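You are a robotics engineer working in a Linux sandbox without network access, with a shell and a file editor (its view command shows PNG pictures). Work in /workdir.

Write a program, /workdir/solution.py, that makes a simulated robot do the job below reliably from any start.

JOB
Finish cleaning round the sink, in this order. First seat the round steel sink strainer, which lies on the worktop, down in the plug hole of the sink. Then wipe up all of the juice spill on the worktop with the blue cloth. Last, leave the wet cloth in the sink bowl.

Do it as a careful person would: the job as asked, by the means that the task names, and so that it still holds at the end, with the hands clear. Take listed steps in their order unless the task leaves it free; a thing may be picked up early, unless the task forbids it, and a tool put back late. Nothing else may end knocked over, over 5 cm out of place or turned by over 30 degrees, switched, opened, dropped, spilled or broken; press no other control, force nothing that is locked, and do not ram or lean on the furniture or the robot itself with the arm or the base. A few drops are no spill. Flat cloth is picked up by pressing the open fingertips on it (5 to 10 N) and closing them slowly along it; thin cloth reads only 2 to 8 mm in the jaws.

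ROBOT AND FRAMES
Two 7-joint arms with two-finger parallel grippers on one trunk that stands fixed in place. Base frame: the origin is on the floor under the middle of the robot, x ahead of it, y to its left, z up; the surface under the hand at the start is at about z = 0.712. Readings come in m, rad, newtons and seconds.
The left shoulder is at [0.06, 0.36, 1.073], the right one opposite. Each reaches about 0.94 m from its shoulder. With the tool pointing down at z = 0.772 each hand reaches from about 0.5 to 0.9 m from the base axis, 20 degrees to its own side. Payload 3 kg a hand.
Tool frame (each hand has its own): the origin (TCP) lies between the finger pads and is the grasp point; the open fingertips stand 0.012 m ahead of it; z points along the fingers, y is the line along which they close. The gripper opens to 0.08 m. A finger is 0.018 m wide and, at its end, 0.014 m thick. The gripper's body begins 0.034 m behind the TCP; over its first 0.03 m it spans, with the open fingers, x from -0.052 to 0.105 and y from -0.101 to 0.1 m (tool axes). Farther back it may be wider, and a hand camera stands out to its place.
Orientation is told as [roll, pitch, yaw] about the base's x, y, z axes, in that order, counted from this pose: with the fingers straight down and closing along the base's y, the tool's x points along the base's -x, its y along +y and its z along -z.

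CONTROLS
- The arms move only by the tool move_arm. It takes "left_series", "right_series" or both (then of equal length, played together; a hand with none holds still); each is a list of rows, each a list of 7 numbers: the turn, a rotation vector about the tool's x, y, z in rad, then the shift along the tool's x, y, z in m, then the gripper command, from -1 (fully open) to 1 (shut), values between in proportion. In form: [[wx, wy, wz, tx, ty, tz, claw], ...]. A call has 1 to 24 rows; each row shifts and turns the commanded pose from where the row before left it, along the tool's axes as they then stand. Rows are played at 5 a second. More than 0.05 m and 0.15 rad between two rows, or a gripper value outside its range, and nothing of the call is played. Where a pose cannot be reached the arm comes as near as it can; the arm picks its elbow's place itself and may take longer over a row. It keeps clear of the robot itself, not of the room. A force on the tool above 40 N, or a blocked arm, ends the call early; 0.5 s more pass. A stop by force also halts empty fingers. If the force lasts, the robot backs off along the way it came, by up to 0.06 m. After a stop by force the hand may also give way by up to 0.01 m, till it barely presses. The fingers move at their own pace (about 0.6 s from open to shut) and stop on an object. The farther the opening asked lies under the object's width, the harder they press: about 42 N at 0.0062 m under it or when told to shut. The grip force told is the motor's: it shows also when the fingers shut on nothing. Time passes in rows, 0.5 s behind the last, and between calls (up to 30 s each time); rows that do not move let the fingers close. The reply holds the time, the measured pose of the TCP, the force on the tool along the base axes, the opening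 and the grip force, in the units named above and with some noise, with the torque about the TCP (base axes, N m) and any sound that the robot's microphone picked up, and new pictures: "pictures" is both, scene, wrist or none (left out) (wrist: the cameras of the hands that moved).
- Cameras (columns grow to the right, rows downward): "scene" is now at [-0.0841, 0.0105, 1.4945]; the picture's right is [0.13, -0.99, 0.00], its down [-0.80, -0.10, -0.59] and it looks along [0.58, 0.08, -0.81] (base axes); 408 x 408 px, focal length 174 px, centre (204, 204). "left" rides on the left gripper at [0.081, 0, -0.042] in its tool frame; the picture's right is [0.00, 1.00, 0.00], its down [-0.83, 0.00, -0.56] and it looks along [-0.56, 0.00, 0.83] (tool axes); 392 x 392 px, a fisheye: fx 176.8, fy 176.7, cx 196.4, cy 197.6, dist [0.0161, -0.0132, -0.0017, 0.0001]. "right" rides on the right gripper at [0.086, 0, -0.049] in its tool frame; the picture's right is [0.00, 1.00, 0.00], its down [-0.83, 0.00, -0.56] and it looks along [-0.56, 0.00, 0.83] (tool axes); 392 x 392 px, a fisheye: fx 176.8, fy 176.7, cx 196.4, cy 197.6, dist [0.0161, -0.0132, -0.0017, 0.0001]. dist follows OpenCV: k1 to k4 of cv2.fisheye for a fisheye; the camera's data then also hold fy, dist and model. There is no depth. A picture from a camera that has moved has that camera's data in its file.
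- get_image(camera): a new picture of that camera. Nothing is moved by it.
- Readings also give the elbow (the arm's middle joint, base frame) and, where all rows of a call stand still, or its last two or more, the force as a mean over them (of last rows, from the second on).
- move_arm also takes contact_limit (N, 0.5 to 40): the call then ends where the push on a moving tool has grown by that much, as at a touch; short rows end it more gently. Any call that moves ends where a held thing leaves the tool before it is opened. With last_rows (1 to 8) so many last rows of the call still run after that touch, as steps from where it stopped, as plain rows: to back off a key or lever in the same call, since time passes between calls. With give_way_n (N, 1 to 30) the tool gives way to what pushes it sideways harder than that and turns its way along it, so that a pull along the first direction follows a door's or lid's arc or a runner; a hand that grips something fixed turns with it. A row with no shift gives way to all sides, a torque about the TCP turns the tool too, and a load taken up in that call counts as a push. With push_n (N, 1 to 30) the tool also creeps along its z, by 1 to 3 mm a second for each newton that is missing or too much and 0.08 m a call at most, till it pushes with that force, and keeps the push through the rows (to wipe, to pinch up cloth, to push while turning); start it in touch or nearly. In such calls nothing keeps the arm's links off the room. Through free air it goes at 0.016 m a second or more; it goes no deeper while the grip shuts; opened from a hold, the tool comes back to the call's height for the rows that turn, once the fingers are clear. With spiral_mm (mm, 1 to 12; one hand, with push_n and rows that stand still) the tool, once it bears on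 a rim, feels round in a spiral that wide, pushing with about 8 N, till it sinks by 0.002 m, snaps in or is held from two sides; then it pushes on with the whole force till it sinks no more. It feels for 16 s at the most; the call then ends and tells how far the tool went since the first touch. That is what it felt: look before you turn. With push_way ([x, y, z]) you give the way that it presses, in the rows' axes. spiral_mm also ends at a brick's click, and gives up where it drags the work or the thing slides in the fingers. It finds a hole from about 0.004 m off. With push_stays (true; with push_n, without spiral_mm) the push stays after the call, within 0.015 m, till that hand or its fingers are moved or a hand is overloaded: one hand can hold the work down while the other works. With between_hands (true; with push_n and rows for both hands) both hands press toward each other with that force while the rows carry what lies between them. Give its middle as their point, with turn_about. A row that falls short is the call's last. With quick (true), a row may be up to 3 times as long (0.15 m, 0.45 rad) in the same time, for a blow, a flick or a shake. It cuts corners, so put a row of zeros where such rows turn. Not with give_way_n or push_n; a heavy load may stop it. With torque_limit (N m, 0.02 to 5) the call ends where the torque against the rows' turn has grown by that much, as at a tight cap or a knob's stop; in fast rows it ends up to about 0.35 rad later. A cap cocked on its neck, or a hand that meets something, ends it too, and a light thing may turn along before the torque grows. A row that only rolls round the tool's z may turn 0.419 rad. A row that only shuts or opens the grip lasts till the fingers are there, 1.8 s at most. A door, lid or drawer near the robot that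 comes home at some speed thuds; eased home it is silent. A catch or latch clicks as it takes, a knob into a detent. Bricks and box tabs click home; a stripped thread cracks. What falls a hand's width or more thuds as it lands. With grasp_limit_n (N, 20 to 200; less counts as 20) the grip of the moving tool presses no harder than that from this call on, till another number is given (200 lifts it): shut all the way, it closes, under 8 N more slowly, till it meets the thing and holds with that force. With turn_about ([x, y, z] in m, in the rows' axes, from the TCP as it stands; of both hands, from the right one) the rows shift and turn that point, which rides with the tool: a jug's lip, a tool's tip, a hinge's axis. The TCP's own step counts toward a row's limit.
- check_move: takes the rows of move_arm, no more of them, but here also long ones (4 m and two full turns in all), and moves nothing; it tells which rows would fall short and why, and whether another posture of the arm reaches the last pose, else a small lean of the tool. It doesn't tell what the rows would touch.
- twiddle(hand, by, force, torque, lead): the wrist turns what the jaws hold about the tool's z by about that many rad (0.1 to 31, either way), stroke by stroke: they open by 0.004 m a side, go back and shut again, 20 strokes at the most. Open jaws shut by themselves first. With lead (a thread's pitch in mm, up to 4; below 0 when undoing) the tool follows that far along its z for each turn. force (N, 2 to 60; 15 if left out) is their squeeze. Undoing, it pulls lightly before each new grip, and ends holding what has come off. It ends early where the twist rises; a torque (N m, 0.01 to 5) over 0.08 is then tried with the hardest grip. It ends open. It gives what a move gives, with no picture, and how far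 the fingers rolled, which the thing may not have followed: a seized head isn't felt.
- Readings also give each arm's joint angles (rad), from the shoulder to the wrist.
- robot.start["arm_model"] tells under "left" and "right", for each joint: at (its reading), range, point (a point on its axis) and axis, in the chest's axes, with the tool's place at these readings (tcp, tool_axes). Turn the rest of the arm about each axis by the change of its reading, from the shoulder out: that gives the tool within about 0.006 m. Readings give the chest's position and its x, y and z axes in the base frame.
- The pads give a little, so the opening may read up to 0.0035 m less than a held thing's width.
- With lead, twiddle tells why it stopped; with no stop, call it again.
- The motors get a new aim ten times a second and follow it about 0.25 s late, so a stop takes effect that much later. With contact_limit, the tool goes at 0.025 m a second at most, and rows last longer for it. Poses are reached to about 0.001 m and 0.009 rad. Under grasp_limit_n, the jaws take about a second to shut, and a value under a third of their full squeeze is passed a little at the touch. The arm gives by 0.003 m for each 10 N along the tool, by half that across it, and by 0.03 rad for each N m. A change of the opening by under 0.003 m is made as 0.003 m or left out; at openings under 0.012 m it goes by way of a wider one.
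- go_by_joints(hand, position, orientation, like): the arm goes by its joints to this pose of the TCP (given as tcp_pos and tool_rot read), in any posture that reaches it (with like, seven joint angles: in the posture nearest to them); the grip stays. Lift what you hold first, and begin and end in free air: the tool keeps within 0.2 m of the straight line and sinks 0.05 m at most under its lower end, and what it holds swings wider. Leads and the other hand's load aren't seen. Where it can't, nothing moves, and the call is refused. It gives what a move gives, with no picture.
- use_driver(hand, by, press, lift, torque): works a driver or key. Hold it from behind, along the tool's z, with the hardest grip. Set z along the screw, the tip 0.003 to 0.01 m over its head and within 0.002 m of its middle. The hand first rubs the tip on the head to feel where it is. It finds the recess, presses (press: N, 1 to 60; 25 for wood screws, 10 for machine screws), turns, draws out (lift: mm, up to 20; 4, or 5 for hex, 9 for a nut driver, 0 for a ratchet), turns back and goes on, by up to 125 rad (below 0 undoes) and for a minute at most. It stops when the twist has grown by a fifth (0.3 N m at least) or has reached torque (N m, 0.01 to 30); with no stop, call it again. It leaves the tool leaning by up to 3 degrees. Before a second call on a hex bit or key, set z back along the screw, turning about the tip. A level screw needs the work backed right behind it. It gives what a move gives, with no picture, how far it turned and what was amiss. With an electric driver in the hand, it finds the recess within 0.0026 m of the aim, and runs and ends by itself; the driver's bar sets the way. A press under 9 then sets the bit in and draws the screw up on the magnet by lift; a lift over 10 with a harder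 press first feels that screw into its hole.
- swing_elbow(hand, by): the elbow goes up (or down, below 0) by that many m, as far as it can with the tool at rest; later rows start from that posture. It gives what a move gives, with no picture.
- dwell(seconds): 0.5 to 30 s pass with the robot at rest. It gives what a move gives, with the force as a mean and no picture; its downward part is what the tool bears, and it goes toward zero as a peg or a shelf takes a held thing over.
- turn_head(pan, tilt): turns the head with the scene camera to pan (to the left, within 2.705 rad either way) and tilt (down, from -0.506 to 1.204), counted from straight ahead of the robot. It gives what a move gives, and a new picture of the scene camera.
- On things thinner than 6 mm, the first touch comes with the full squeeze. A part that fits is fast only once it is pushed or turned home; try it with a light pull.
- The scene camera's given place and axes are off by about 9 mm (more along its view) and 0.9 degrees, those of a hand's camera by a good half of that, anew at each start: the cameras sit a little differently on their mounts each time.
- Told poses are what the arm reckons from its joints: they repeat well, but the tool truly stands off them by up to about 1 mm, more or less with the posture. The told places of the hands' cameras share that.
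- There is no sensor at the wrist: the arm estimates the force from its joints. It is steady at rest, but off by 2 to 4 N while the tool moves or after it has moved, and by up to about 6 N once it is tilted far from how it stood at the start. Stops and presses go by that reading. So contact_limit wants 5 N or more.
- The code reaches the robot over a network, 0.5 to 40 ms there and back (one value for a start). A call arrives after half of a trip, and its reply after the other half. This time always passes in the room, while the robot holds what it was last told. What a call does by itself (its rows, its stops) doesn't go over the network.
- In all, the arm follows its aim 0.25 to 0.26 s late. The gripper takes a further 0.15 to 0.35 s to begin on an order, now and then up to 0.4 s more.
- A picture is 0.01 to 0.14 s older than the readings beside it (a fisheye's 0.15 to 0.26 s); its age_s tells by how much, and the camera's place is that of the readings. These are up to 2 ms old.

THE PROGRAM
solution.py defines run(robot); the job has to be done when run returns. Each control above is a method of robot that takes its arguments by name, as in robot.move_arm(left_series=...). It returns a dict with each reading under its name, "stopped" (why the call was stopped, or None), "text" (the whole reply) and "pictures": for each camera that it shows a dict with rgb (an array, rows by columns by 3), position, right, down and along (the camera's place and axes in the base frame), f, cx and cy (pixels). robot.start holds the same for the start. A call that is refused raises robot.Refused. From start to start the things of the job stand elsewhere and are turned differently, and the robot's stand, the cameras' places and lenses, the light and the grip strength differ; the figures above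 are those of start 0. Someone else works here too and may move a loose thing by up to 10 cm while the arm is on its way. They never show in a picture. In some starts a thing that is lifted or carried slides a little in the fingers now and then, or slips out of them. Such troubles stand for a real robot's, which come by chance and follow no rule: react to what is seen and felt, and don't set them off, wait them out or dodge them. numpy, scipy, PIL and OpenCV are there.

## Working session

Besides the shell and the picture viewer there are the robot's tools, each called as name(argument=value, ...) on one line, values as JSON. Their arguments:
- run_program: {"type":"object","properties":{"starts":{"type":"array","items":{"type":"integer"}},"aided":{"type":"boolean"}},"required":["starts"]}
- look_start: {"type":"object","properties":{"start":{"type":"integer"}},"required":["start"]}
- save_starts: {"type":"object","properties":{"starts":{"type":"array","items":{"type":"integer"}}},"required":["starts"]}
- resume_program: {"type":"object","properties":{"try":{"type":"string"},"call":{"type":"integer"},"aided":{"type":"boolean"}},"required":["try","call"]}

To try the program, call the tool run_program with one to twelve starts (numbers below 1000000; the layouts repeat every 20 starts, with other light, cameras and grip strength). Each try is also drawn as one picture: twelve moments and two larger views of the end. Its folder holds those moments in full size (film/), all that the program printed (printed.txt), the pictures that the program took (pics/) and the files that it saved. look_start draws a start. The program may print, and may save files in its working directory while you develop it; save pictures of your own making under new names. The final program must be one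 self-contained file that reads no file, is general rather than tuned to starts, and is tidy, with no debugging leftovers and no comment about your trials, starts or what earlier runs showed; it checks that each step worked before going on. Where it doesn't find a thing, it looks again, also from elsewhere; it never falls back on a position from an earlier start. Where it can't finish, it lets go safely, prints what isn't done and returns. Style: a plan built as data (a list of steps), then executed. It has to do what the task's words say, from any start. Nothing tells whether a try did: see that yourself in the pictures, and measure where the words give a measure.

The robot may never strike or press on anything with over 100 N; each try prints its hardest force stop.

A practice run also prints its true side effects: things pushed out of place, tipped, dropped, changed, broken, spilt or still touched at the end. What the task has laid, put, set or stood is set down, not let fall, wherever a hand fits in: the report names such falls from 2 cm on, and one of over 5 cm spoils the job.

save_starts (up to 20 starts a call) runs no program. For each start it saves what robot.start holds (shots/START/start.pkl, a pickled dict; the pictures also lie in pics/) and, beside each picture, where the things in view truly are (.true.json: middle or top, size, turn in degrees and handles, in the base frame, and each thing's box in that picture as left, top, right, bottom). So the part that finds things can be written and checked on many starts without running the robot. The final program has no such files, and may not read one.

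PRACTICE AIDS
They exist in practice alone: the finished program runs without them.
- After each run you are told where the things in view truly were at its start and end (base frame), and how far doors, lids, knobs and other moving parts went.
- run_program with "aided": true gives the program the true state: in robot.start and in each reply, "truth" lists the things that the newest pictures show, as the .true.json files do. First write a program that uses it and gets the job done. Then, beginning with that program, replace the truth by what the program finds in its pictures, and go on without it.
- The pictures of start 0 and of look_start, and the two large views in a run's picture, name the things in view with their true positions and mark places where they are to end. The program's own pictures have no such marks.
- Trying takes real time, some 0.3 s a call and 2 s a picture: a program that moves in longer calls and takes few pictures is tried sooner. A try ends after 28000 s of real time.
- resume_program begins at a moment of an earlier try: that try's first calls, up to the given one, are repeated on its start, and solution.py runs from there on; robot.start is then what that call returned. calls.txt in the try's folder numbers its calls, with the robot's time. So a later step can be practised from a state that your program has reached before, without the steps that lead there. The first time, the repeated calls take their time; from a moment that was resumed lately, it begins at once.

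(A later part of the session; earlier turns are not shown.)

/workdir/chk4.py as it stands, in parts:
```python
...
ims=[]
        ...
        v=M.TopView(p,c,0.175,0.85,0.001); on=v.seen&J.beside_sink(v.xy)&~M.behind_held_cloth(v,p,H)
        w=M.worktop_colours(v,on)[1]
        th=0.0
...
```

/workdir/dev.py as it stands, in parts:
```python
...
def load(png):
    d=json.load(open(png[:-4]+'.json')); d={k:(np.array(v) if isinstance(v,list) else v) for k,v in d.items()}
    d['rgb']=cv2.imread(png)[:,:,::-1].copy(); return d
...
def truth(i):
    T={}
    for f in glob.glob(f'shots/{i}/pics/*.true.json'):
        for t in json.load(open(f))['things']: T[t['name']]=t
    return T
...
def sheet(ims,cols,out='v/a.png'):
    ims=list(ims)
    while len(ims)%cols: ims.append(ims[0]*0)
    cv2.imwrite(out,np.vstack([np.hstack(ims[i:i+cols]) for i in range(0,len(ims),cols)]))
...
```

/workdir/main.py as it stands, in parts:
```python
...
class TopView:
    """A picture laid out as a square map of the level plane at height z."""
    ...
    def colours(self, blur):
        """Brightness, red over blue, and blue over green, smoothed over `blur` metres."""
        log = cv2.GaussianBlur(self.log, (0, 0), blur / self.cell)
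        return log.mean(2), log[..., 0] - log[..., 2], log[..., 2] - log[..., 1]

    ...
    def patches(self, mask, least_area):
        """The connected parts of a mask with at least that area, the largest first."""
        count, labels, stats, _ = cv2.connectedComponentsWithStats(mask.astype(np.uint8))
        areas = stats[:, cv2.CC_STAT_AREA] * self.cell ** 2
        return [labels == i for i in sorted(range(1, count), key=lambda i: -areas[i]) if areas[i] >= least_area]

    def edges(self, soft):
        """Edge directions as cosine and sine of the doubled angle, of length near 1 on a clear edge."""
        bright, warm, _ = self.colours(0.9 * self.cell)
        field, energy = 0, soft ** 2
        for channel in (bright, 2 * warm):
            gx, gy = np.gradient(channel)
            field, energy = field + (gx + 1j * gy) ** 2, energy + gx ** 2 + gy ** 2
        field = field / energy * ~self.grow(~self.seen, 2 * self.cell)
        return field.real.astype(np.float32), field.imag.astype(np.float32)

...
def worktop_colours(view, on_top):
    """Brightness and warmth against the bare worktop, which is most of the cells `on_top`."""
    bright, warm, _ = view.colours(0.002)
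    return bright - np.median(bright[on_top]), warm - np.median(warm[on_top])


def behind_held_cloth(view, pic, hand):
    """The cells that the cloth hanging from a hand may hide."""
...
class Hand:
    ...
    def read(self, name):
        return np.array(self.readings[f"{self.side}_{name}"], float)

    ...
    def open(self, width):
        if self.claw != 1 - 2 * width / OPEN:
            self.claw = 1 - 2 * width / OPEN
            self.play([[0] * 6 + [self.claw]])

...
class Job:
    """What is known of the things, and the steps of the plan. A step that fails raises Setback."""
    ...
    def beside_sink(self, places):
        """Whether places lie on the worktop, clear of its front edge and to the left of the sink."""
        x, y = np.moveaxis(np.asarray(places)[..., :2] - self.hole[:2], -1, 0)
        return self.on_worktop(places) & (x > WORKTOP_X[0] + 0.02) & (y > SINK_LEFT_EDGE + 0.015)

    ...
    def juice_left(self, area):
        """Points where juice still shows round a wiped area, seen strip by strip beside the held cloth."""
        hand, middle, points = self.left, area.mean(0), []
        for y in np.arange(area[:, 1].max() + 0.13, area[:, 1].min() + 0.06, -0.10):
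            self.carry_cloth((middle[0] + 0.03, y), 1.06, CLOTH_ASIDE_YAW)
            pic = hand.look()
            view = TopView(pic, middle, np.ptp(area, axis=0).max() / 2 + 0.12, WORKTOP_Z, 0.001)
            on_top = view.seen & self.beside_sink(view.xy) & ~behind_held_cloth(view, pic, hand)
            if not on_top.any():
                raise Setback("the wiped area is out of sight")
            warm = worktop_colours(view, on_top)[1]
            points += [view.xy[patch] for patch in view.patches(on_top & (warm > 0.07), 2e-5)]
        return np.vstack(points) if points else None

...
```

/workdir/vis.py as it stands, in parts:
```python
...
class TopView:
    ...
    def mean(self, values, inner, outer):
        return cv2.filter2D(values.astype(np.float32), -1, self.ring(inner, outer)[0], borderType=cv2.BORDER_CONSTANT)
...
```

View /workdir/v/a.png

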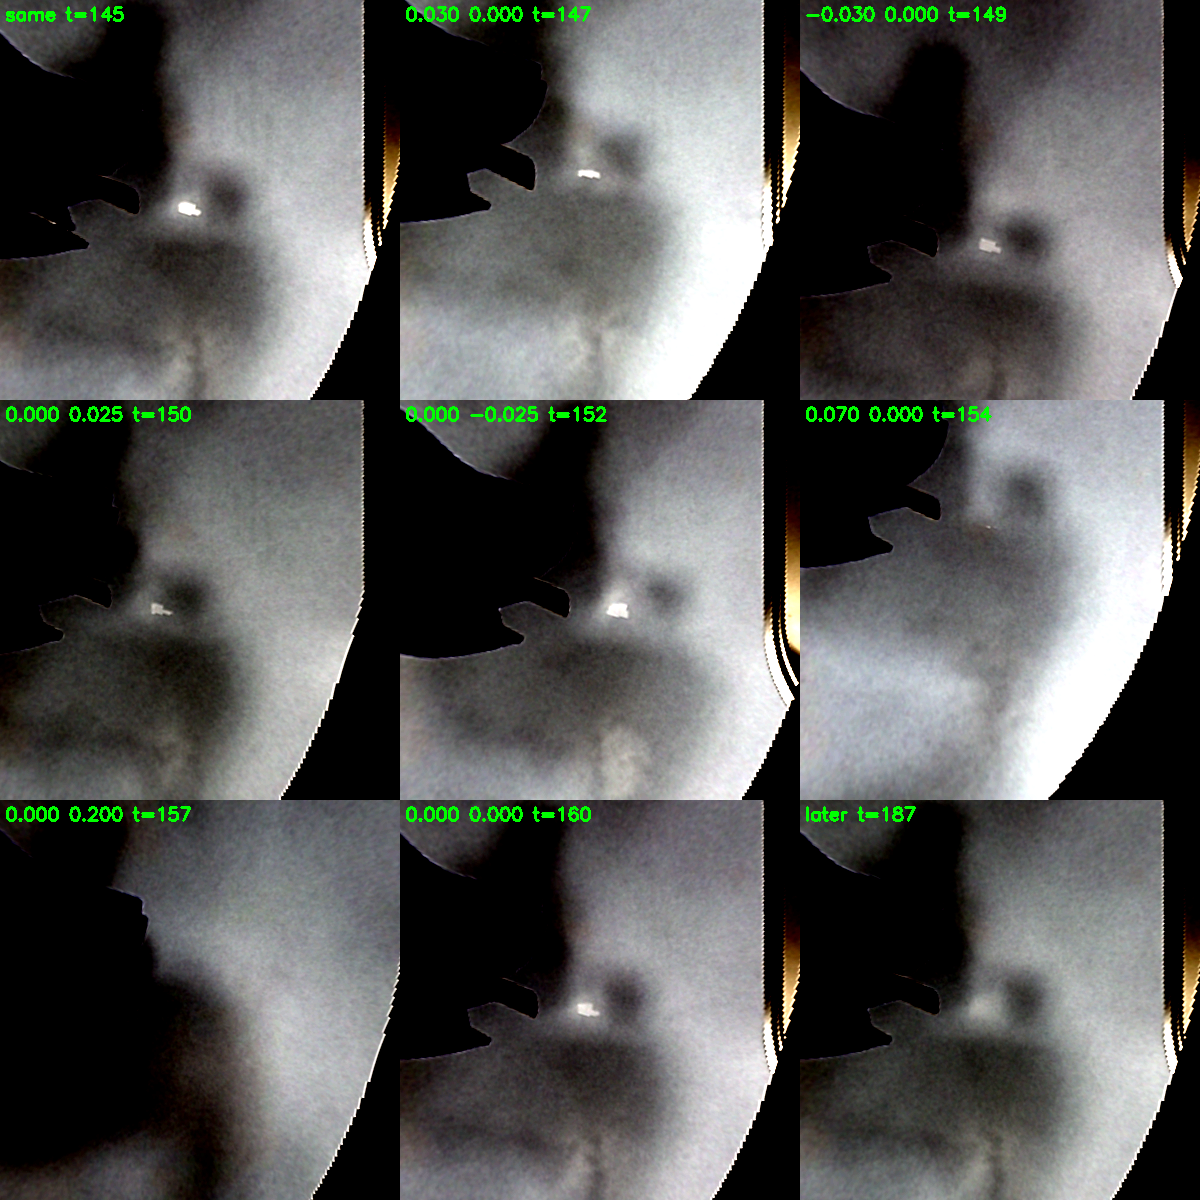

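```bash
cd /workdir && cat > t11.py <<'EOF'
import sys,pickle,numpy as np,cv2,dev,glob,main as M
out=pickle.load(open('runs/018_start1016/probe.pkl','rb')); c=np.array([0.658,-0.2])+(-0.087,0.38)
P=sorted(glob.glob('runs/016_start1016/pics/*_left.png'))
seq=[dev.load(P[-2]),out[0][2],out[-2][2]]; ref=M.TopView(out[-1][2],c,0.17,0.85,0.001)
rb,rw,_=ref.colours(0.003); ims=[]
for pic in seq:
    v=M.TopView(pic,c,0.17,0.85,0.001); b,w,_=v.colours(0.003)
    d=v.xy-c; out_=(d[...,1]<-0.09)&(d[...,1]>-0.11)&(abs(d[...,0])<0.08); in_=(abs(d[...,1]+0.02)<0.03)&(d[...,0]>0.02)&(d[...,0]<0.09)
    db=b-rb; dw=w-rw; db-=db[out_].mean(); dw-=dw[out_].mean()
    print('bright %.4f warm %.4f'%(db[in_].mean(),dw[in_].mean()))
    ims.append(cv2.cvtColor(np.vstack([np.clip(128+a*3000,0,255).astype(np.uint8)[::-1,::-1] for a in (db,dw)]),cv2.COLOR_GRAY2BGR))
dev.sheet(ims,3)
EOF
python3 t11.py; python3 chk4.py 'runs/017_start*' ; cp v/a.png v/b.png; python3 t11.py >/dev/null; ls -d runs/*start3[78]
```

```text
bright -0.0091 warm -0.0003
bright -0.0090 warm 0.0003
bright -0.0037 warm 0.0001
1002 ['0.028 at [0.066 0.021]', '0.038 at [0.003 0.003]']
1003 ['0.020 at [0.052 0.025]', '0.040 at [-0.004  0.012]']
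1004 ['0.022 at [0.052 0.024]', '0.038 at [0.003 0.018]']
1005 ['0.022 at [-0.103  0.151]', '0.022 at [-0.17  -0.059]']
1006 ['0.024 at [-0.158  0.09 ]', '0.046 at [0.001 0.01 ]']
1007 ['0.022 at [0.057 0.018]', '0.032 at [-0.002  0.006]']
1008 ['0.018 at [-0.165  0.051]', '0.048 at [-0.005  0.015]']
1009 ['0.026 at [0.054 0.027]', '0.026 at [0.004 0.009]']
1010 ['0.026 at [0.061 0.025]', '0.036 at [0.003 0.009]']
1011 ['0.024 at [-0.052 -0.009]', '0.044 at [-0.011  0.017]']
runs/012_start37
runs/012_start38
```

View /workdir/v/a.png

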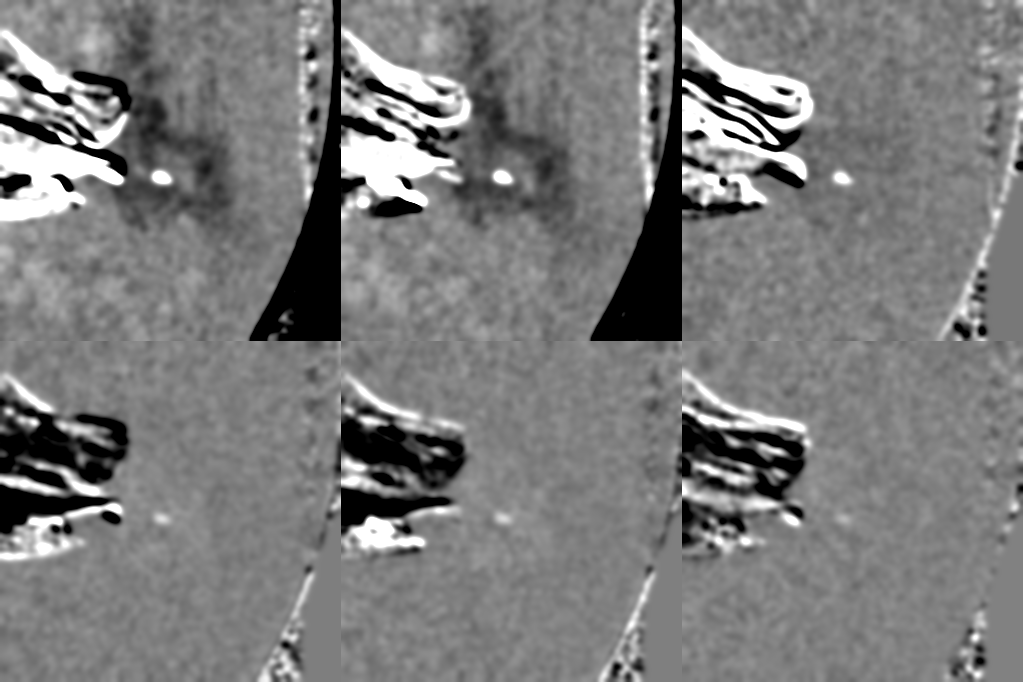

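```bash
cd /workdir && cp main.py main_v2.py && python3 - <<'EOF'
s=open('main.py').read()
s=s.replace('''    def edges(self, soft):
''','''    def glints(self):
        """The cells of small bright spots, as where a damp surface mirrors a lamp."""
        square = np.ones((round(0.03 / self.cell) + 1,) * 2, np.uint8)
        return cv2.morphologyEx(self.colours(0.002)[0], cv2.MORPH_TOPHAT, square) > 0.05

    def edges(self, soft):
''')
s=s.replace('''view.patches(on_top & (warm > 0.07), 2e-5)]''','''view.patches(on_top & (warm > 0.07) & ~view.glints(), 2e-5)]''')
open('main.py','w').write(s)
EOF
diff main_v2.py main.py; awk '{ if (length($0) > 120) print FILENAME": "FNR": "length($0) }' main.py
sed -i 's/w=M.worktop_colours(v,on)\[1\]$/w=M.worktop_colours(v,on)[1]; full=on.sum(); on=on\&~v.glints(); out.append("%.3f"%(on.sum()\/full))/' chk4.py && python3 chk4.py 'runs/016_start*' 'runs/017_start*'
cat > t12.py <<'EOF'
import pickle,re,numpy as np,dev,main as M
for d in ('runs/012_start37','runs/012_start38'):
    D=pickle.load(open(d+'/data.pkl','rb')); hole=np.array(dev.truth(int(d[-2:])%20)['plug hole']['top']); c=hole[:2]+(-0.087,0.38)
    class R: start={}
    J=M.Job(R); J.hole=hole
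    for e in [e for e in D if e['step']=='wipe up the spill']:
        class H: position=e['p']; axes=e['R']
        v=M.TopView(e['pic'],c,0.175,0.85,0.001); on=v.seen&J.beside_sink(v.xy)&~M.behind_held_cloth(v,e['pic'],H)
        w=M.worktop_colours(v,on)[1]
        print(d,'residue mm2 without / with the glint mask',sum(p.sum() for p in v.patches(on&(w>0.07),2e-5)),sum(p.sum() for p in v.patches(on&(w>0.07)&~v.glints(),2e-5)))
EOF
python3 t12.py
```

```text
128a129,133
>     def glints(self):
>         """The cells of small bright spots, as where a damp surface mirrors a lamp."""
>         square = np.ones((round(0.03 / self.cell) + 1,) * 2, np.uint8)
>         return cv2.morphologyEx(self.colours(0.002)[0], cv2.MORPH_TOPHAT, square) > 0.05
> 
643c648
<             points += [view.xy[patch] for patch in view.patches(on_top & (warm > 0.07), 2e-5)]
---
>             points += [view.xy[patch] for patch in view.patches(on_top & (warm > 0.07) & ~view.glints(), 2e-5)]
1000 ['0.998', '0.022 at [0.062 0.021]', '0.981', '0.016 at [-0.107 -0.007]']
1001 ['1.000', '0.020 at [0.06  0.031]', '0.983', '0.024 at [-0.12 -0.01]']
1012 ['0.996', '0.026 at [0.057 0.016]', '0.972', '0.020 at [-0.142 -0.015]']
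1013 ['1.000', '0.022 at [0.059 0.023]', '0.986', '0.026 at [-0.131 -0.008]']
1014 ['1.000', '0.022 at [0.056 0.015]', '0.982', '0.020 at [-0.129 -0.01 ]']
1015 ['0.999', '0.024 at [-0.146  0.076]', '0.976', '0.020 at [-0.141 -0.019]']
1016 ['0.999', '0.020 at [0.051 0.018]', '0.981', '0.018 at [-0.156 -0.069]']
1017 ['0.991', '0.028 at [0.053 0.02 ]', '0.971', '0.024 at [-0.171 -0.048]']
1018 ['0.997', '0.024 at [0.055 0.019]', '0.980', '0.020 at [-0.125 -0.013]']
1019 ['0.997', '0.024 at [0.065 0.023]', '0.992', '0.022 at [-0.062 -0.104]']
1002 ['0.996', '0.028 at [0.066 0.021]', '0.984', '0.024 at [-0.058 -0.101]']
1003 ['1.000', '0.020 at [0.052 0.025]', '0.986', '0.018 at [-0.127 -0.001]']
1004 ['1.000', '0.022 at [0.052 0.024]', '0.986', '0.018 at [-0.13   0.022]']
1005 ['1.000', '0.022 at [-0.103  0.151]', '0.991', '0.022 at [-0.17  -0.059]']
1006 ['1.000', '0.024 at [-0.158  0.09 ]', '0.981', '0.024 at [-0.14  -0.009]']
1007 ['0.998', '0.022 at [0.057 0.018]', '0.990', '0.020 at [-0.133 -0.018]']
1008 ['0.998', '0.018 at [-0.165  0.051]', '0.986', '0.018 at [-0.048 -0.104]']
1009 ['0.993', '0.026 at [0.054 0.027]', '0.992', '0.024 at [-0.164 -0.053]']
1010 ['0.996', '0.026 at [0.061 0.025]', '0.989', '0.024 at [-0.156 -0.069]']
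1011 ['0.996', '0.024 at [-0.052 -0.009]', '0.980', '0.024 at [-0.065 -0.101]']
runs/012_start37 residue mm2 without / with the glint mask 3097 2909
runs/012_start37 residue mm2 without / with the glint mask 3714 3325
runs/012_start37 residue mm2 without / with the glint mask 0 0
runs/012_start37 residue mm2 without / with the glint mask 0 0
runs/012_start38 residue mm2 without / with the glint mask 3601 3286
runs/012_start38 residue mm2 without / with the glint mask 3844 3127
runs/012_start38 residue mm2 without / with the glint mask 0 0
runs/012_start38 residue mm2 without / with the glint mask 0 0
```

```bash
cd /workdir && cp main.py solution.py && python3 -c "import solution"
```

```text
(no output)
```

run_program(starts=[2000,2101,2202,2303,2404,2505,2606,2707,2808,2909])

```text
start 2000: the program ran to its end; ended at 241 s after 159 calls; force stops 0; side effects: none; picture: runs/019_start2000/film.png
truly, at the start (base frame, m): sink strainer middle [0.505, 0.427, 0.865], turned 92.0 degrees; plug hole top [0.658, -0.15, 0.682], turned -90.0 degrees; blue cloth middle [0.394, -0.003, 0.856], its own corners [[0.345, 0.11, 0.851], [0.347, 0.092, 0.86], [0.361, 0.107, 0.857], [0.359, 0.102, 0.855]], 27% lying open; sink bowl top [0.675, -0.117, 0.712], turned -90.0 degrees; tap spout middle [0.829, -0.318, 1.123], turned to 0.0 degrees (shut 0.0, open 100.0); tap lever middle [0.82, -0.351, 0.944], turned to -0.0 degrees (shut 0.0, open 24.0)
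truly, at the end (base frame, m): sink strainer middle [0.658, -0.15, 0.697], turned 69.0 degrees; plug hole top [0.658, -0.15, 0.682], turned -90.0 degrees; blue cloth middle [0.63, -0.055, 0.729], its own corners [[0.578, -0.091, 0.712], [0.583, -0.086, 0.714], [0.583, -0.078, 0.714], [0.588, -0.083, 0.713]], 16% lying open; sink bowl top [0.675, -0.117, 0.712], turned -90.0 degrees; sponge middle [0.705, 0.895, 0.866]
truly, parts that move: tap spout turns from 0 (shut) to 100 (open) degrees: 0 at the start, 0 to 0 on the way, 0 at the end; tap lever turns from 0 (shut) to 24 (open) degrees: -0 at the start, -0 to -0 on the way, -0 at the end
seat the strainer in the plug hole: no round edge shows under the hand
bring the strainer within the right hand's reach: stopped in row 4 (left hand): the held thing left the tool; the commanded pose is now the measured one
seat the strainer in the plug hole: stopped in row 3 (right hand): the held thing left the tool; the commanded pose is now the measured one
Done: the strainer is seated, the spill is wiped up and the cloth lies in the bowl.

start 2101: the program ran to its end; ended at 162 s after 103 calls; force stops 0; side effects: none; picture: runs/019_start2101/film.png
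truly, at the start (base frame, m): sink strainer middle [0.645, 0.323, 0.865], turned 83.0 degrees; plug hole top [0.658, -0.2, 0.682], turned -90.0 degrees; blue cloth middle [0.394, -0.053, 0.856], its own corners [[0.345, 0.06, 0.851], [0.347, 0.042, 0.86], [0.361, 0.057, 0.857], [0.359, 0.052, 0.855]], 27% lying open; sink bowl top [0.675, -0.167, 0.712], turned -90.0 degrees; tap spout middle [0.829, -0.368, 1.123], turned to 0.0 degrees (shut 0.0, open 100.0); tap lever middle [0.82, -0.401, 0.944], turned to -0.0 degrees (shut 0.0, open 24.0); tissue middle [0.942, 0.221, 0.955], its own corners [[0.916, 0.289, 0.929], [0.945, 0.183, 0.927], [0.934, 0.166, 1.025], [0.955, 0.286, 0.972]], 24% lying open; tissue box lid middle [0.942, 0.218, 0.954], turned -91.0 degrees
truly, at the end (base frame, m): sink strainer middle [0.657, -0.199, 0.697], turned 43.0 degrees; plug hole top [0.658, -0.2, 0.682], turned -90.0 degrees; blue cloth middle [0.618, -0.102, 0.73], its own corners [[0.572, -0.146, 0.712], [0.535, -0.112, 0.713], [0.574, -0.129, 0.714], [0.582, -0.135, 0.713]], 17% lying open; sink bowl top [0.675, -0.167, 0.712], turned -90.0 degrees; sponge middle [0.705, 0.845, 0.866]; tap spout middle [0.829, -0.368, 1.123], turned to 0.0 degrees (shut 0.0, open 100.0); tap lever middle [0.82, -0.401, 0.944], turned to -0.0 degrees (shut 0.0, open 24.0)
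truly, parts that move: tap spout turns from 0 (shut) to 100 (open) degrees: 0 at the start, 0 to 0 on the way, 0 at the end; tap lever turns from 0 (shut) to 24 (open) degrees: -0 at the start, -0 to -0 on the way, -0 at the end
Done: the strainer is seated, the spill is wiped up and the cloth lies in the bowl.

start 2202: the program ran to its end; ended at 156 s after 103 calls; force stops 0; side effects: none; picture: runs/019_start2202/film.png
truly, at the start (base frame, m): sink strainer middle [0.648, 0.333, 0.865], turned -109.0 degrees; plug hole top [0.658, -0.15, 0.682], turned -90.0 degrees; blue cloth middle [0.394, -0.003, 0.856], its own corners [[0.345, 0.11, 0.851], [0.347, 0.092, 0.86], [0.361, 0.107, 0.857], [0.359, 0.102, 0.855]], 27% lying open; sink bowl top [0.675, -0.117, 0.712], turned -90.0 degrees; tap spout middle [0.829, -0.318, 1.123], turned to 0.0 degrees (shut 0.0, open 100.0); tissue middle [0.942, 0.271, 0.955], its own corners [[0.916, 0.339, 0.929], [0.945, 0.233, 0.927], [0.934, 0.216, 1.025], [0.955, 0.336, 0.972]], 24% lying open; tissue box lid middle [0.942, 0.268, 0.954], turned -91.0 degrees; tap lever middle [0.82, -0.351, 0.944], turned to -0.0 degrees (shut 0.0, open 24.0); tissue box middle [0.942, 0.268, 0.903], turned -91.0 degrees
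truly, at the end (base frame, m): sink strainer middle [0.657, -0.151, 0.697], turned -144.0 degrees; plug hole top [0.658, -0.15, 0.682], turned -90.0 degrees; blue cloth middle [0.601, -0.046, 0.734], its own corners [[0.6, -0.098, 0.71], [0.522, -0.058, 0.713], [0.574, -0.075, 0.71], [0.576, -0.075, 0.712]], 14% lying open; sink bowl top [0.675, -0.117, 0.712], turned -90.0 degrees
truly, parts that move: tap spout turns from 0 (shut) to 100 (open) degrees: 0 at the start, 0 to 0 on the way, 0 at the end; tap lever turns from 0 (shut) to 24 (open) degrees: -0 at the start, -0 to -0 on the way, -0 at the end
Done: the strainer is seated, the spill is wiped up and the cloth lies in the bowl.

start 2303: the program ran to its end; ended at 167 s after 106 calls; force stops 0; side effects: none; picture: runs/019_start2303/film.png
truly, at the start (base frame, m): sink strainer middle [0.464, 0.576, 0.865], turned 86.0 degrees; plug hole top [0.658, -0.2, 0.682], turned -90.0 degrees; blue cloth middle [0.394, -0.053, 0.856], its own corners [[0.345, 0.06, 0.851], [0.347, 0.042, 0.86], [0.361, 0.057, 0.857], [0.359, 0.052, 0.855]], 27% lying open; sink bowl top [0.676, -0.167, 0.712], turned -90.0 degrees; tap spout middle [0.829, -0.368, 1.123], turned to 0.0 degrees (shut 0.0, open 100.0); tap lever middle [0.82, -0.401, 0.944], turned to -0.0 degrees (shut 0.0, open 24.0)
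truly, at the end (base frame, m): sink strainer middle [0.658, -0.2, 0.697], turned 54.0 degrees; plug hole top [0.658, -0.2, 0.682], turned -90.0 degrees; blue cloth middle [0.623, -0.099, 0.729], its own corners [[0.594, -0.145, 0.711], [0.526, -0.106, 0.713], [0.594, -0.129, 0.713], [0.603, -0.134, 0.713]], 19% lying open; sink bowl top [0.676, -0.167, 0.712], turned -90.0 degrees; sponge middle [0.705, 0.845, 0.866]; tap spout middle [0.829, -0.368, 1.123], turned to 0.0 degrees (shut 0.0, open 100.0); tap lever middle [0.82, -0.401, 0.944], turned to -0.0 degrees (shut 0.0, open 24.0)
truly, parts that move: tap spout turns from 0 (shut) to 100 (open) degrees: 0 at the start, 0 to 0 on the way, 0 at the end; tap lever turns from 0 (shut) to 24 (open) degrees: -0 at the start, -0 to -0 on the way, -0 at the end
Done: the strainer is seated, the spill is wiped up and the cloth lies in the bowl.

start 2404: the program ran to its end; ended at 174 s after 103 calls; force stops 0; side effects: none; picture: runs/019_start2404/film.png
truly, at the start (base frame, m): sink strainer middle [0.552, 0.369, 0.865], turned -153.0 degrees; plug hole top [0.658, -0.2, 0.682], turned -90.0 degrees; blue cloth middle [0.394, -0.053, 0.856], its own corners [[0.345, 0.06, 0.851], [0.347, 0.042, 0.86], [0.361, 0.057, 0.857], [0.359, 0.052, 0.855]], 27% lying open; sink bowl top [0.675, -0.167, 0.712], turned -90.0 degrees; tissue middle [0.942, 0.221, 0.955], its own corners [[0.916, 0.289, 0.929], [0.945, 0.183, 0.927], [0.934, 0.166, 1.025], [0.955, 0.286, 0.972]], 24% lying open; tissue box lid middle [0.942, 0.218, 0.954], turned -91.0 degrees; tap spout middle [0.829, -0.368, 1.123], turned to 0.0 degrees (shut 0.0, open 100.0); tissue box middle [0.942, 0.218, 0.903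], turned -91.0 degrees; tap lever middle [0.82, -0.401, 0.944], turned to -0.0 degrees (shut 0.0, open 24.0)
truly, at the end (base frame, m): sink strainer middle [0.656, -0.199, 0.697], turned -180.0 degrees; plug hole top [0.658, -0.2, 0.682], turned -90.0 degrees; blue cloth middle [0.62, -0.1, 0.727], its own corners [[0.59, -0.144, 0.712], [0.518, -0.097, 0.713], [0.585, -0.124, 0.715], [0.601, -0.137, 0.712]], 19% lying open; sink bowl top [0.675, -0.167, 0.712], turned -90.0 degrees; sponge middle [0.705, 0.845, 0.866]; tap spout middle [0.829, -0.368, 1.123], turned to 0.0 degrees (shut 0.0, open 100.0); tap lever middle [0.82, -0.401, 0.944], turned to -0.0 degrees (shut 0.0, open 24.0)
truly, parts that move: tap spout turns from 0 (shut) to 100 (open) degrees: 0 at the start, 0 to 0 on the way, 0 at the end; tap lever turns from 0 (shut) to 24 (open) degrees: -0 at the start, -0 to -0 on the way, -0 at the end
bring the strainer within the right hand's reach: stopped in row 9 (left hand): the held thing left the tool; the commanded pose is now the measured one
Done: the strainer is seated, the spill is wiped up and the cloth lies in the bowl.

start 2505: the program ran to its end; ended at 165 s after 103 calls; force stops 0; side effects: none; picture: runs/019_start2505/film.png
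truly, at the start (base frame, m): sink strainer middle [0.485, 0.324, 0.865], turned -124.0 degrees; plug hole top [0.658, -0.2, 0.682], turned -90.0 degrees; blue cloth middle [0.394, -0.053, 0.856], its own corners [[0.345, 0.06, 0.851], [0.347, 0.042, 0.86], [0.361, 0.057, 0.857], [0.359, 0.052, 0.855]], 27% lying open; sink bowl top [0.676, -0.167, 0.712], turned -90.0 degrees; tap spout middle [0.829, -0.368, 1.123], turned to 0.0 degrees (shut 0.0, open 100.0); tap lever middle [0.82, -0.401, 0.944], turned to -0.0 degrees (shut 0.0, open 24.0); tissue middle [0.942, 0.221, 0.955], its own corners [[0.916, 0.289, 0.929], [0.945, 0.183, 0.927], [0.934, 0.166, 1.025], [0.955, 0.286, 0.972]], 24% lying open; tissue box lid middle [0.942, 0.218, 0.954], turned -90.0 degrees
truly, at the end (base frame, m): sink strainer middle [0.657, -0.201, 0.697], turned -157.0 degrees; plug hole top [0.658, -0.2, 0.682], turned -90.0 degrees; blue cloth middle [0.61, -0.099, 0.731], its own corners [[0.597, -0.15, 0.71], [0.512, -0.092, 0.713], [0.591, -0.129, 0.71], [0.598, -0.135, 0.711]], 17% lying open; sink bowl top [0.676, -0.167, 0.712], turned -90.0 degrees; sponge middle [0.705, 0.845, 0.866]; tap spout middle [0.829, -0.368, 1.123], turned to 0.0 degrees (shut 0.0, open 100.0); tap lever middle [0.82, -0.401, 0.944], turned to -0.0 degrees (shut 0.0, open 24.0)
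truly, parts that move: tap spout turns from 0 (shut) to 100 (open) degrees: 0 at the start, 0 to 0 on the way, 0 at the end; tap lever turns from 0 (shut) to 24 (open) degrees: -0 at the start, -0 to -0 on the way, -0 at the end
Done: the strainer is seated, the spill is wiped up and the cloth lies in the bowl.

start 2606: the program ran to its end; ended at 156 s after 90 calls; force stops 0; side effects: none; picture: runs/019_start2606/film.png
truly, at the start (base frame, m): sink strainer middle [0.378, 0.178, 0.865], turned 116.0 degrees; plug hole top [0.608, -0.25, 0.682], turned -90.0 degrees; blue cloth middle [0.344, -0.103, 0.856], its own corners [[0.295, 0.01, 0.851], [0.297, -0.008, 0.86], [0.311, 0.007, 0.857], [0.309, 0.002, 0.855]], 27% lying open; sink bowl top [0.626, -0.217, 0.712], turned -90.0 degrees; tap spout middle [0.779, -0.418, 1.123], turned to 0.0 degrees (shut 0.0, open 100.0); tissue middle [0.892, 0.171, 0.955], its own corners [[0.866, 0.239, 0.929], [0.895, 0.133, 0.927], [0.884, 0.116, 1.025], [0.905, 0.236, 0.972]], 24% lying open; tissue box lid middle [0.892, 0.168, 0.954], turned -90.0 degrees; tap lever middle [0.77, -0.451, 0.944], turned to -0.0 degrees (shut 0.0, open 24.0); tissue box middle [0.892, 0.168, 0.903], turned -90.0 degrees
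truly, at the end (base frame, m): sink strainer middle [0.607, -0.249, 0.697], turned 81.0 degrees; plug hole top [0.608, -0.25, 0.682], turned -90.0 degrees; blue cloth middle [0.548, -0.137, 0.731], its own corners [[0.531, -0.188, 0.71], [0.476, -0.159, 0.725], [0.473, -0.141, 0.714], [0.503, -0.16, 0.711]], 15% lying open; sink bowl top [0.626, -0.217, 0.712], turned -90.0 degrees; sponge middle [0.655, 0.795, 0.866]; tap spout middle [0.779, -0.418, 1.123], turned to 0.0 degrees (shut 0.0, open 100.0); tap lever middle [0.77, -0.451, 0.944], turned to -0.0 degrees (shut 0.0, open 24.0)
truly, parts that move: tap spout turns from 0 (shut) to 100 (open) degrees: 0 at the start, 0 to 0 on the way, 0 at the end; tap lever turns from 0 (shut) to 24 (open) degrees: -0 at the start, -0 to -0 on the way, -0 at the end
seat the strainer in the plug hole: no round edge shows under the hand
Done: the strainer is seated, the spill is wiped up and the cloth lies in the bowl.

start 2707: the program ran to its end; ended at 162 s after 103 calls; force stops 0; side effects: none; picture: runs/019_start2707/film.png
truly, at the start (base frame, m): sink strainer middle [0.52, 0.378, 0.865], turned 8.0 degrees; plug hole top [0.658, -0.15, 0.682], turned -90.0 degrees; blue cloth middle [0.394, -0.003, 0.856], its own corners [[0.345, 0.11, 0.851], [0.347, 0.092, 0.86], [0.361, 0.107, 0.857], [0.359, 0.102, 0.855]], 27% lying open; sink bowl top [0.675, -0.117, 0.712], turned -90.0 degrees; tap spout middle [0.829, -0.318, 1.123], turned to 0.0 degrees (shut 0.0, open 100.0); tap lever middle [0.82, -0.351, 0.944], turned to -0.0 degrees (shut 0.0, open 24.0); tissue middle [0.942, 0.271, 0.955], its own corners [[0.916, 0.339, 0.929], [0.945, 0.233, 0.927], [0.934, 0.216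, 1.025], [0.955, 0.336, 0.972]], 24% lying open; tissue box lid middle [0.942, 0.268, 0.954], turned -91.0 degrees; tissue box middle [0.942, 0.268, 0.903], turned -91.0 degrees
truly, at the end (base frame, m): sink strainer middle [0.658, -0.147, 0.697], turned -27.0 degrees; plug hole top [0.658, -0.15, 0.682], turned -90.0 degrees; blue cloth middle [0.621, -0.049, 0.727], its own corners [[0.593, -0.095, 0.71], [0.516, -0.039, 0.713], [0.596, -0.08, 0.713], [0.602, -0.085, 0.712]], 19% lying open; sink bowl top [0.675, -0.117, 0.712], turned -90.0 degrees
truly, parts that move: tap spout turns from 0 (shut) to 100 (open) degrees: 0 at the start, 0 to 0 on the way, 0 at the end; tap lever turns from 0 (shut) to 24 (open) degrees: -0 at the start, -0 to -0 on the way, -0 at the end
Done: the strainer is seated, the spill is wiped up and the cloth lies in the bowl.

start 2808: the program ran to its end; ended at 191 s after 133 calls; force stops 0; side effects: none; picture: runs/019_start2808/film.png
truly, at the start (base frame, m): sink strainer middle [0.463, 0.462, 0.865], turned -16.0 degrees; plug hole top [0.658, -0.2, 0.682], turned -90.0 degrees; blue cloth middle [0.394, -0.053, 0.856], its own corners [[0.345, 0.06, 0.851], [0.347, 0.042, 0.86], [0.361, 0.057, 0.857], [0.359, 0.052, 0.855]], 27% lying open; sink bowl top [0.675, -0.167, 0.712], turned -90.0 degrees; tap spout middle [0.829, -0.368, 1.123], turned to 0.0 degrees (shut 0.0, open 100.0); tap lever middle [0.82, -0.401, 0.944], turned to -0.0 degrees (shut 0.0, open 24.0); tissue middle [0.942, 0.221, 0.955], its own corners [[0.916, 0.289, 0.929], [0.945, 0.183, 0.927], [0.934, 0.166, 1.025], [0.955, 0.286, 0.972]], 24% lying open; tissue box lid middle [0.942, 0.218, 0.954], turned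 -91.0 degrees
truly, at the end (base frame, m): sink strainer middle [0.656, -0.2, 0.697], turned -58.0 degrees; plug hole top [0.658, -0.2, 0.682], turned -90.0 degrees; blue cloth middle [0.638, -0.103, 0.727], its own corners [[0.594, -0.155, 0.712], [0.565, -0.143, 0.714], [0.554, -0.13, 0.712], [0.605, -0.144, 0.714]], 19% lying open; sink bowl top [0.675, -0.167, 0.712], turned -90.0 degrees; sponge middle [0.705, 0.845, 0.866]; tap spout middle [0.829, -0.368, 1.123], turned to 0.0 degrees (shut 0.0, open 100.0); tap lever middle [0.82, -0.401, 0.944], turned to -0.0 degrees (shut 0.0, open 24.0)
truly, parts that move: tap spout turns from 0 (shut) to 100 (open) degrees: 0 at the start, 0 to 0 on the way, 0 at the end; tap lever turns from 0 (shut) to 24 (open) degrees: -0 at the start, -0 to -0 on the way, -0 at the end
bring the strainer within the right hand's reach: stopped in row 5 (left hand): the held thing left the tool; the commanded pose is now the measured one
bring the strainer within the right hand's reach: no round edge shows under the hand
Done: the strainer is seated, the spill is wiped up and the cloth lies in the bowl.

start 2909: the program ran to its end; ended at 169 s after 111 calls; force stops 0; side effects: none; picture: runs/019_start2909/film.png
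truly, at the start (base frame, m): sink strainer middle [0.354, 0.307, 0.865], turned 174.0 degrees; plug hole top [0.608, -0.15, 0.682], turned -90.0 degrees; blue cloth middle [0.344, -0.003, 0.856], its own corners [[0.295, 0.11, 0.851], [0.297, 0.092, 0.86], [0.311, 0.107, 0.857], [0.309, 0.102, 0.855]], 27% lying open; sink bowl top [0.625, -0.117, 0.712], turned -90.0 degrees; tap spout middle [0.779, -0.318, 1.123], turned to 0.0 degrees (shut 0.0, open 100.0); tap lever middle [0.77, -0.351, 0.944], turned to -0.0 degrees (shut 0.0, open 24.0); tissue middle [0.892, 0.271, 0.955], its own corners [[0.866, 0.339, 0.929], [0.895, 0.233, 0.927], [0.884, 0.216, 1.025], [0.905, 0.336, 0.972]], 24% lying open; tissue box lid middle [0.892, 0.268, 0.954], turned -91.0 degrees; tissue box middle [0.892, 0.268, 0.903], turned -91.0 degrees
truly, at the end (base frame, m): sink strainer middle [0.608, -0.149, 0.697], turned 140.0 degrees; plug hole top [0.608, -0.15, 0.682], turned -90.0 degrees; blue cloth middle [0.546, -0.047, 0.731], its own corners [[0.548, -0.102, 0.709], [0.465, -0.069, 0.716], [0.457, -0.051, 0.713], [0.533, -0.084, 0.71]], 18% lying open; sink bowl top [0.625, -0.117, 0.712], turned -90.0 degrees; tap lever middle [0.77, -0.351, 0.944], turned to -0.0 degrees (shut 0.0, open 24.0); tap spout middle [0.779, -0.318, 1.123], turned to 0.0 degrees (shut 0.0, open 100.0); sponge middle [0.655, 0.895, 0.866]
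truly, parts that move: tap spout turns from 0 (shut) to 100 (open) degrees: 0 at the start, 0 to 0 on the way, 0 at the end; tap lever turns from 0 (shut) to 24 (open) degrees: -0 at the start, -0 to -0 on the way, -0 at the end
bring the strainer within the right hand's reach: no round edge shows under the hand
Done: the strainer is seated, the spill is wiped up and the cloth lies in the bowl.
```

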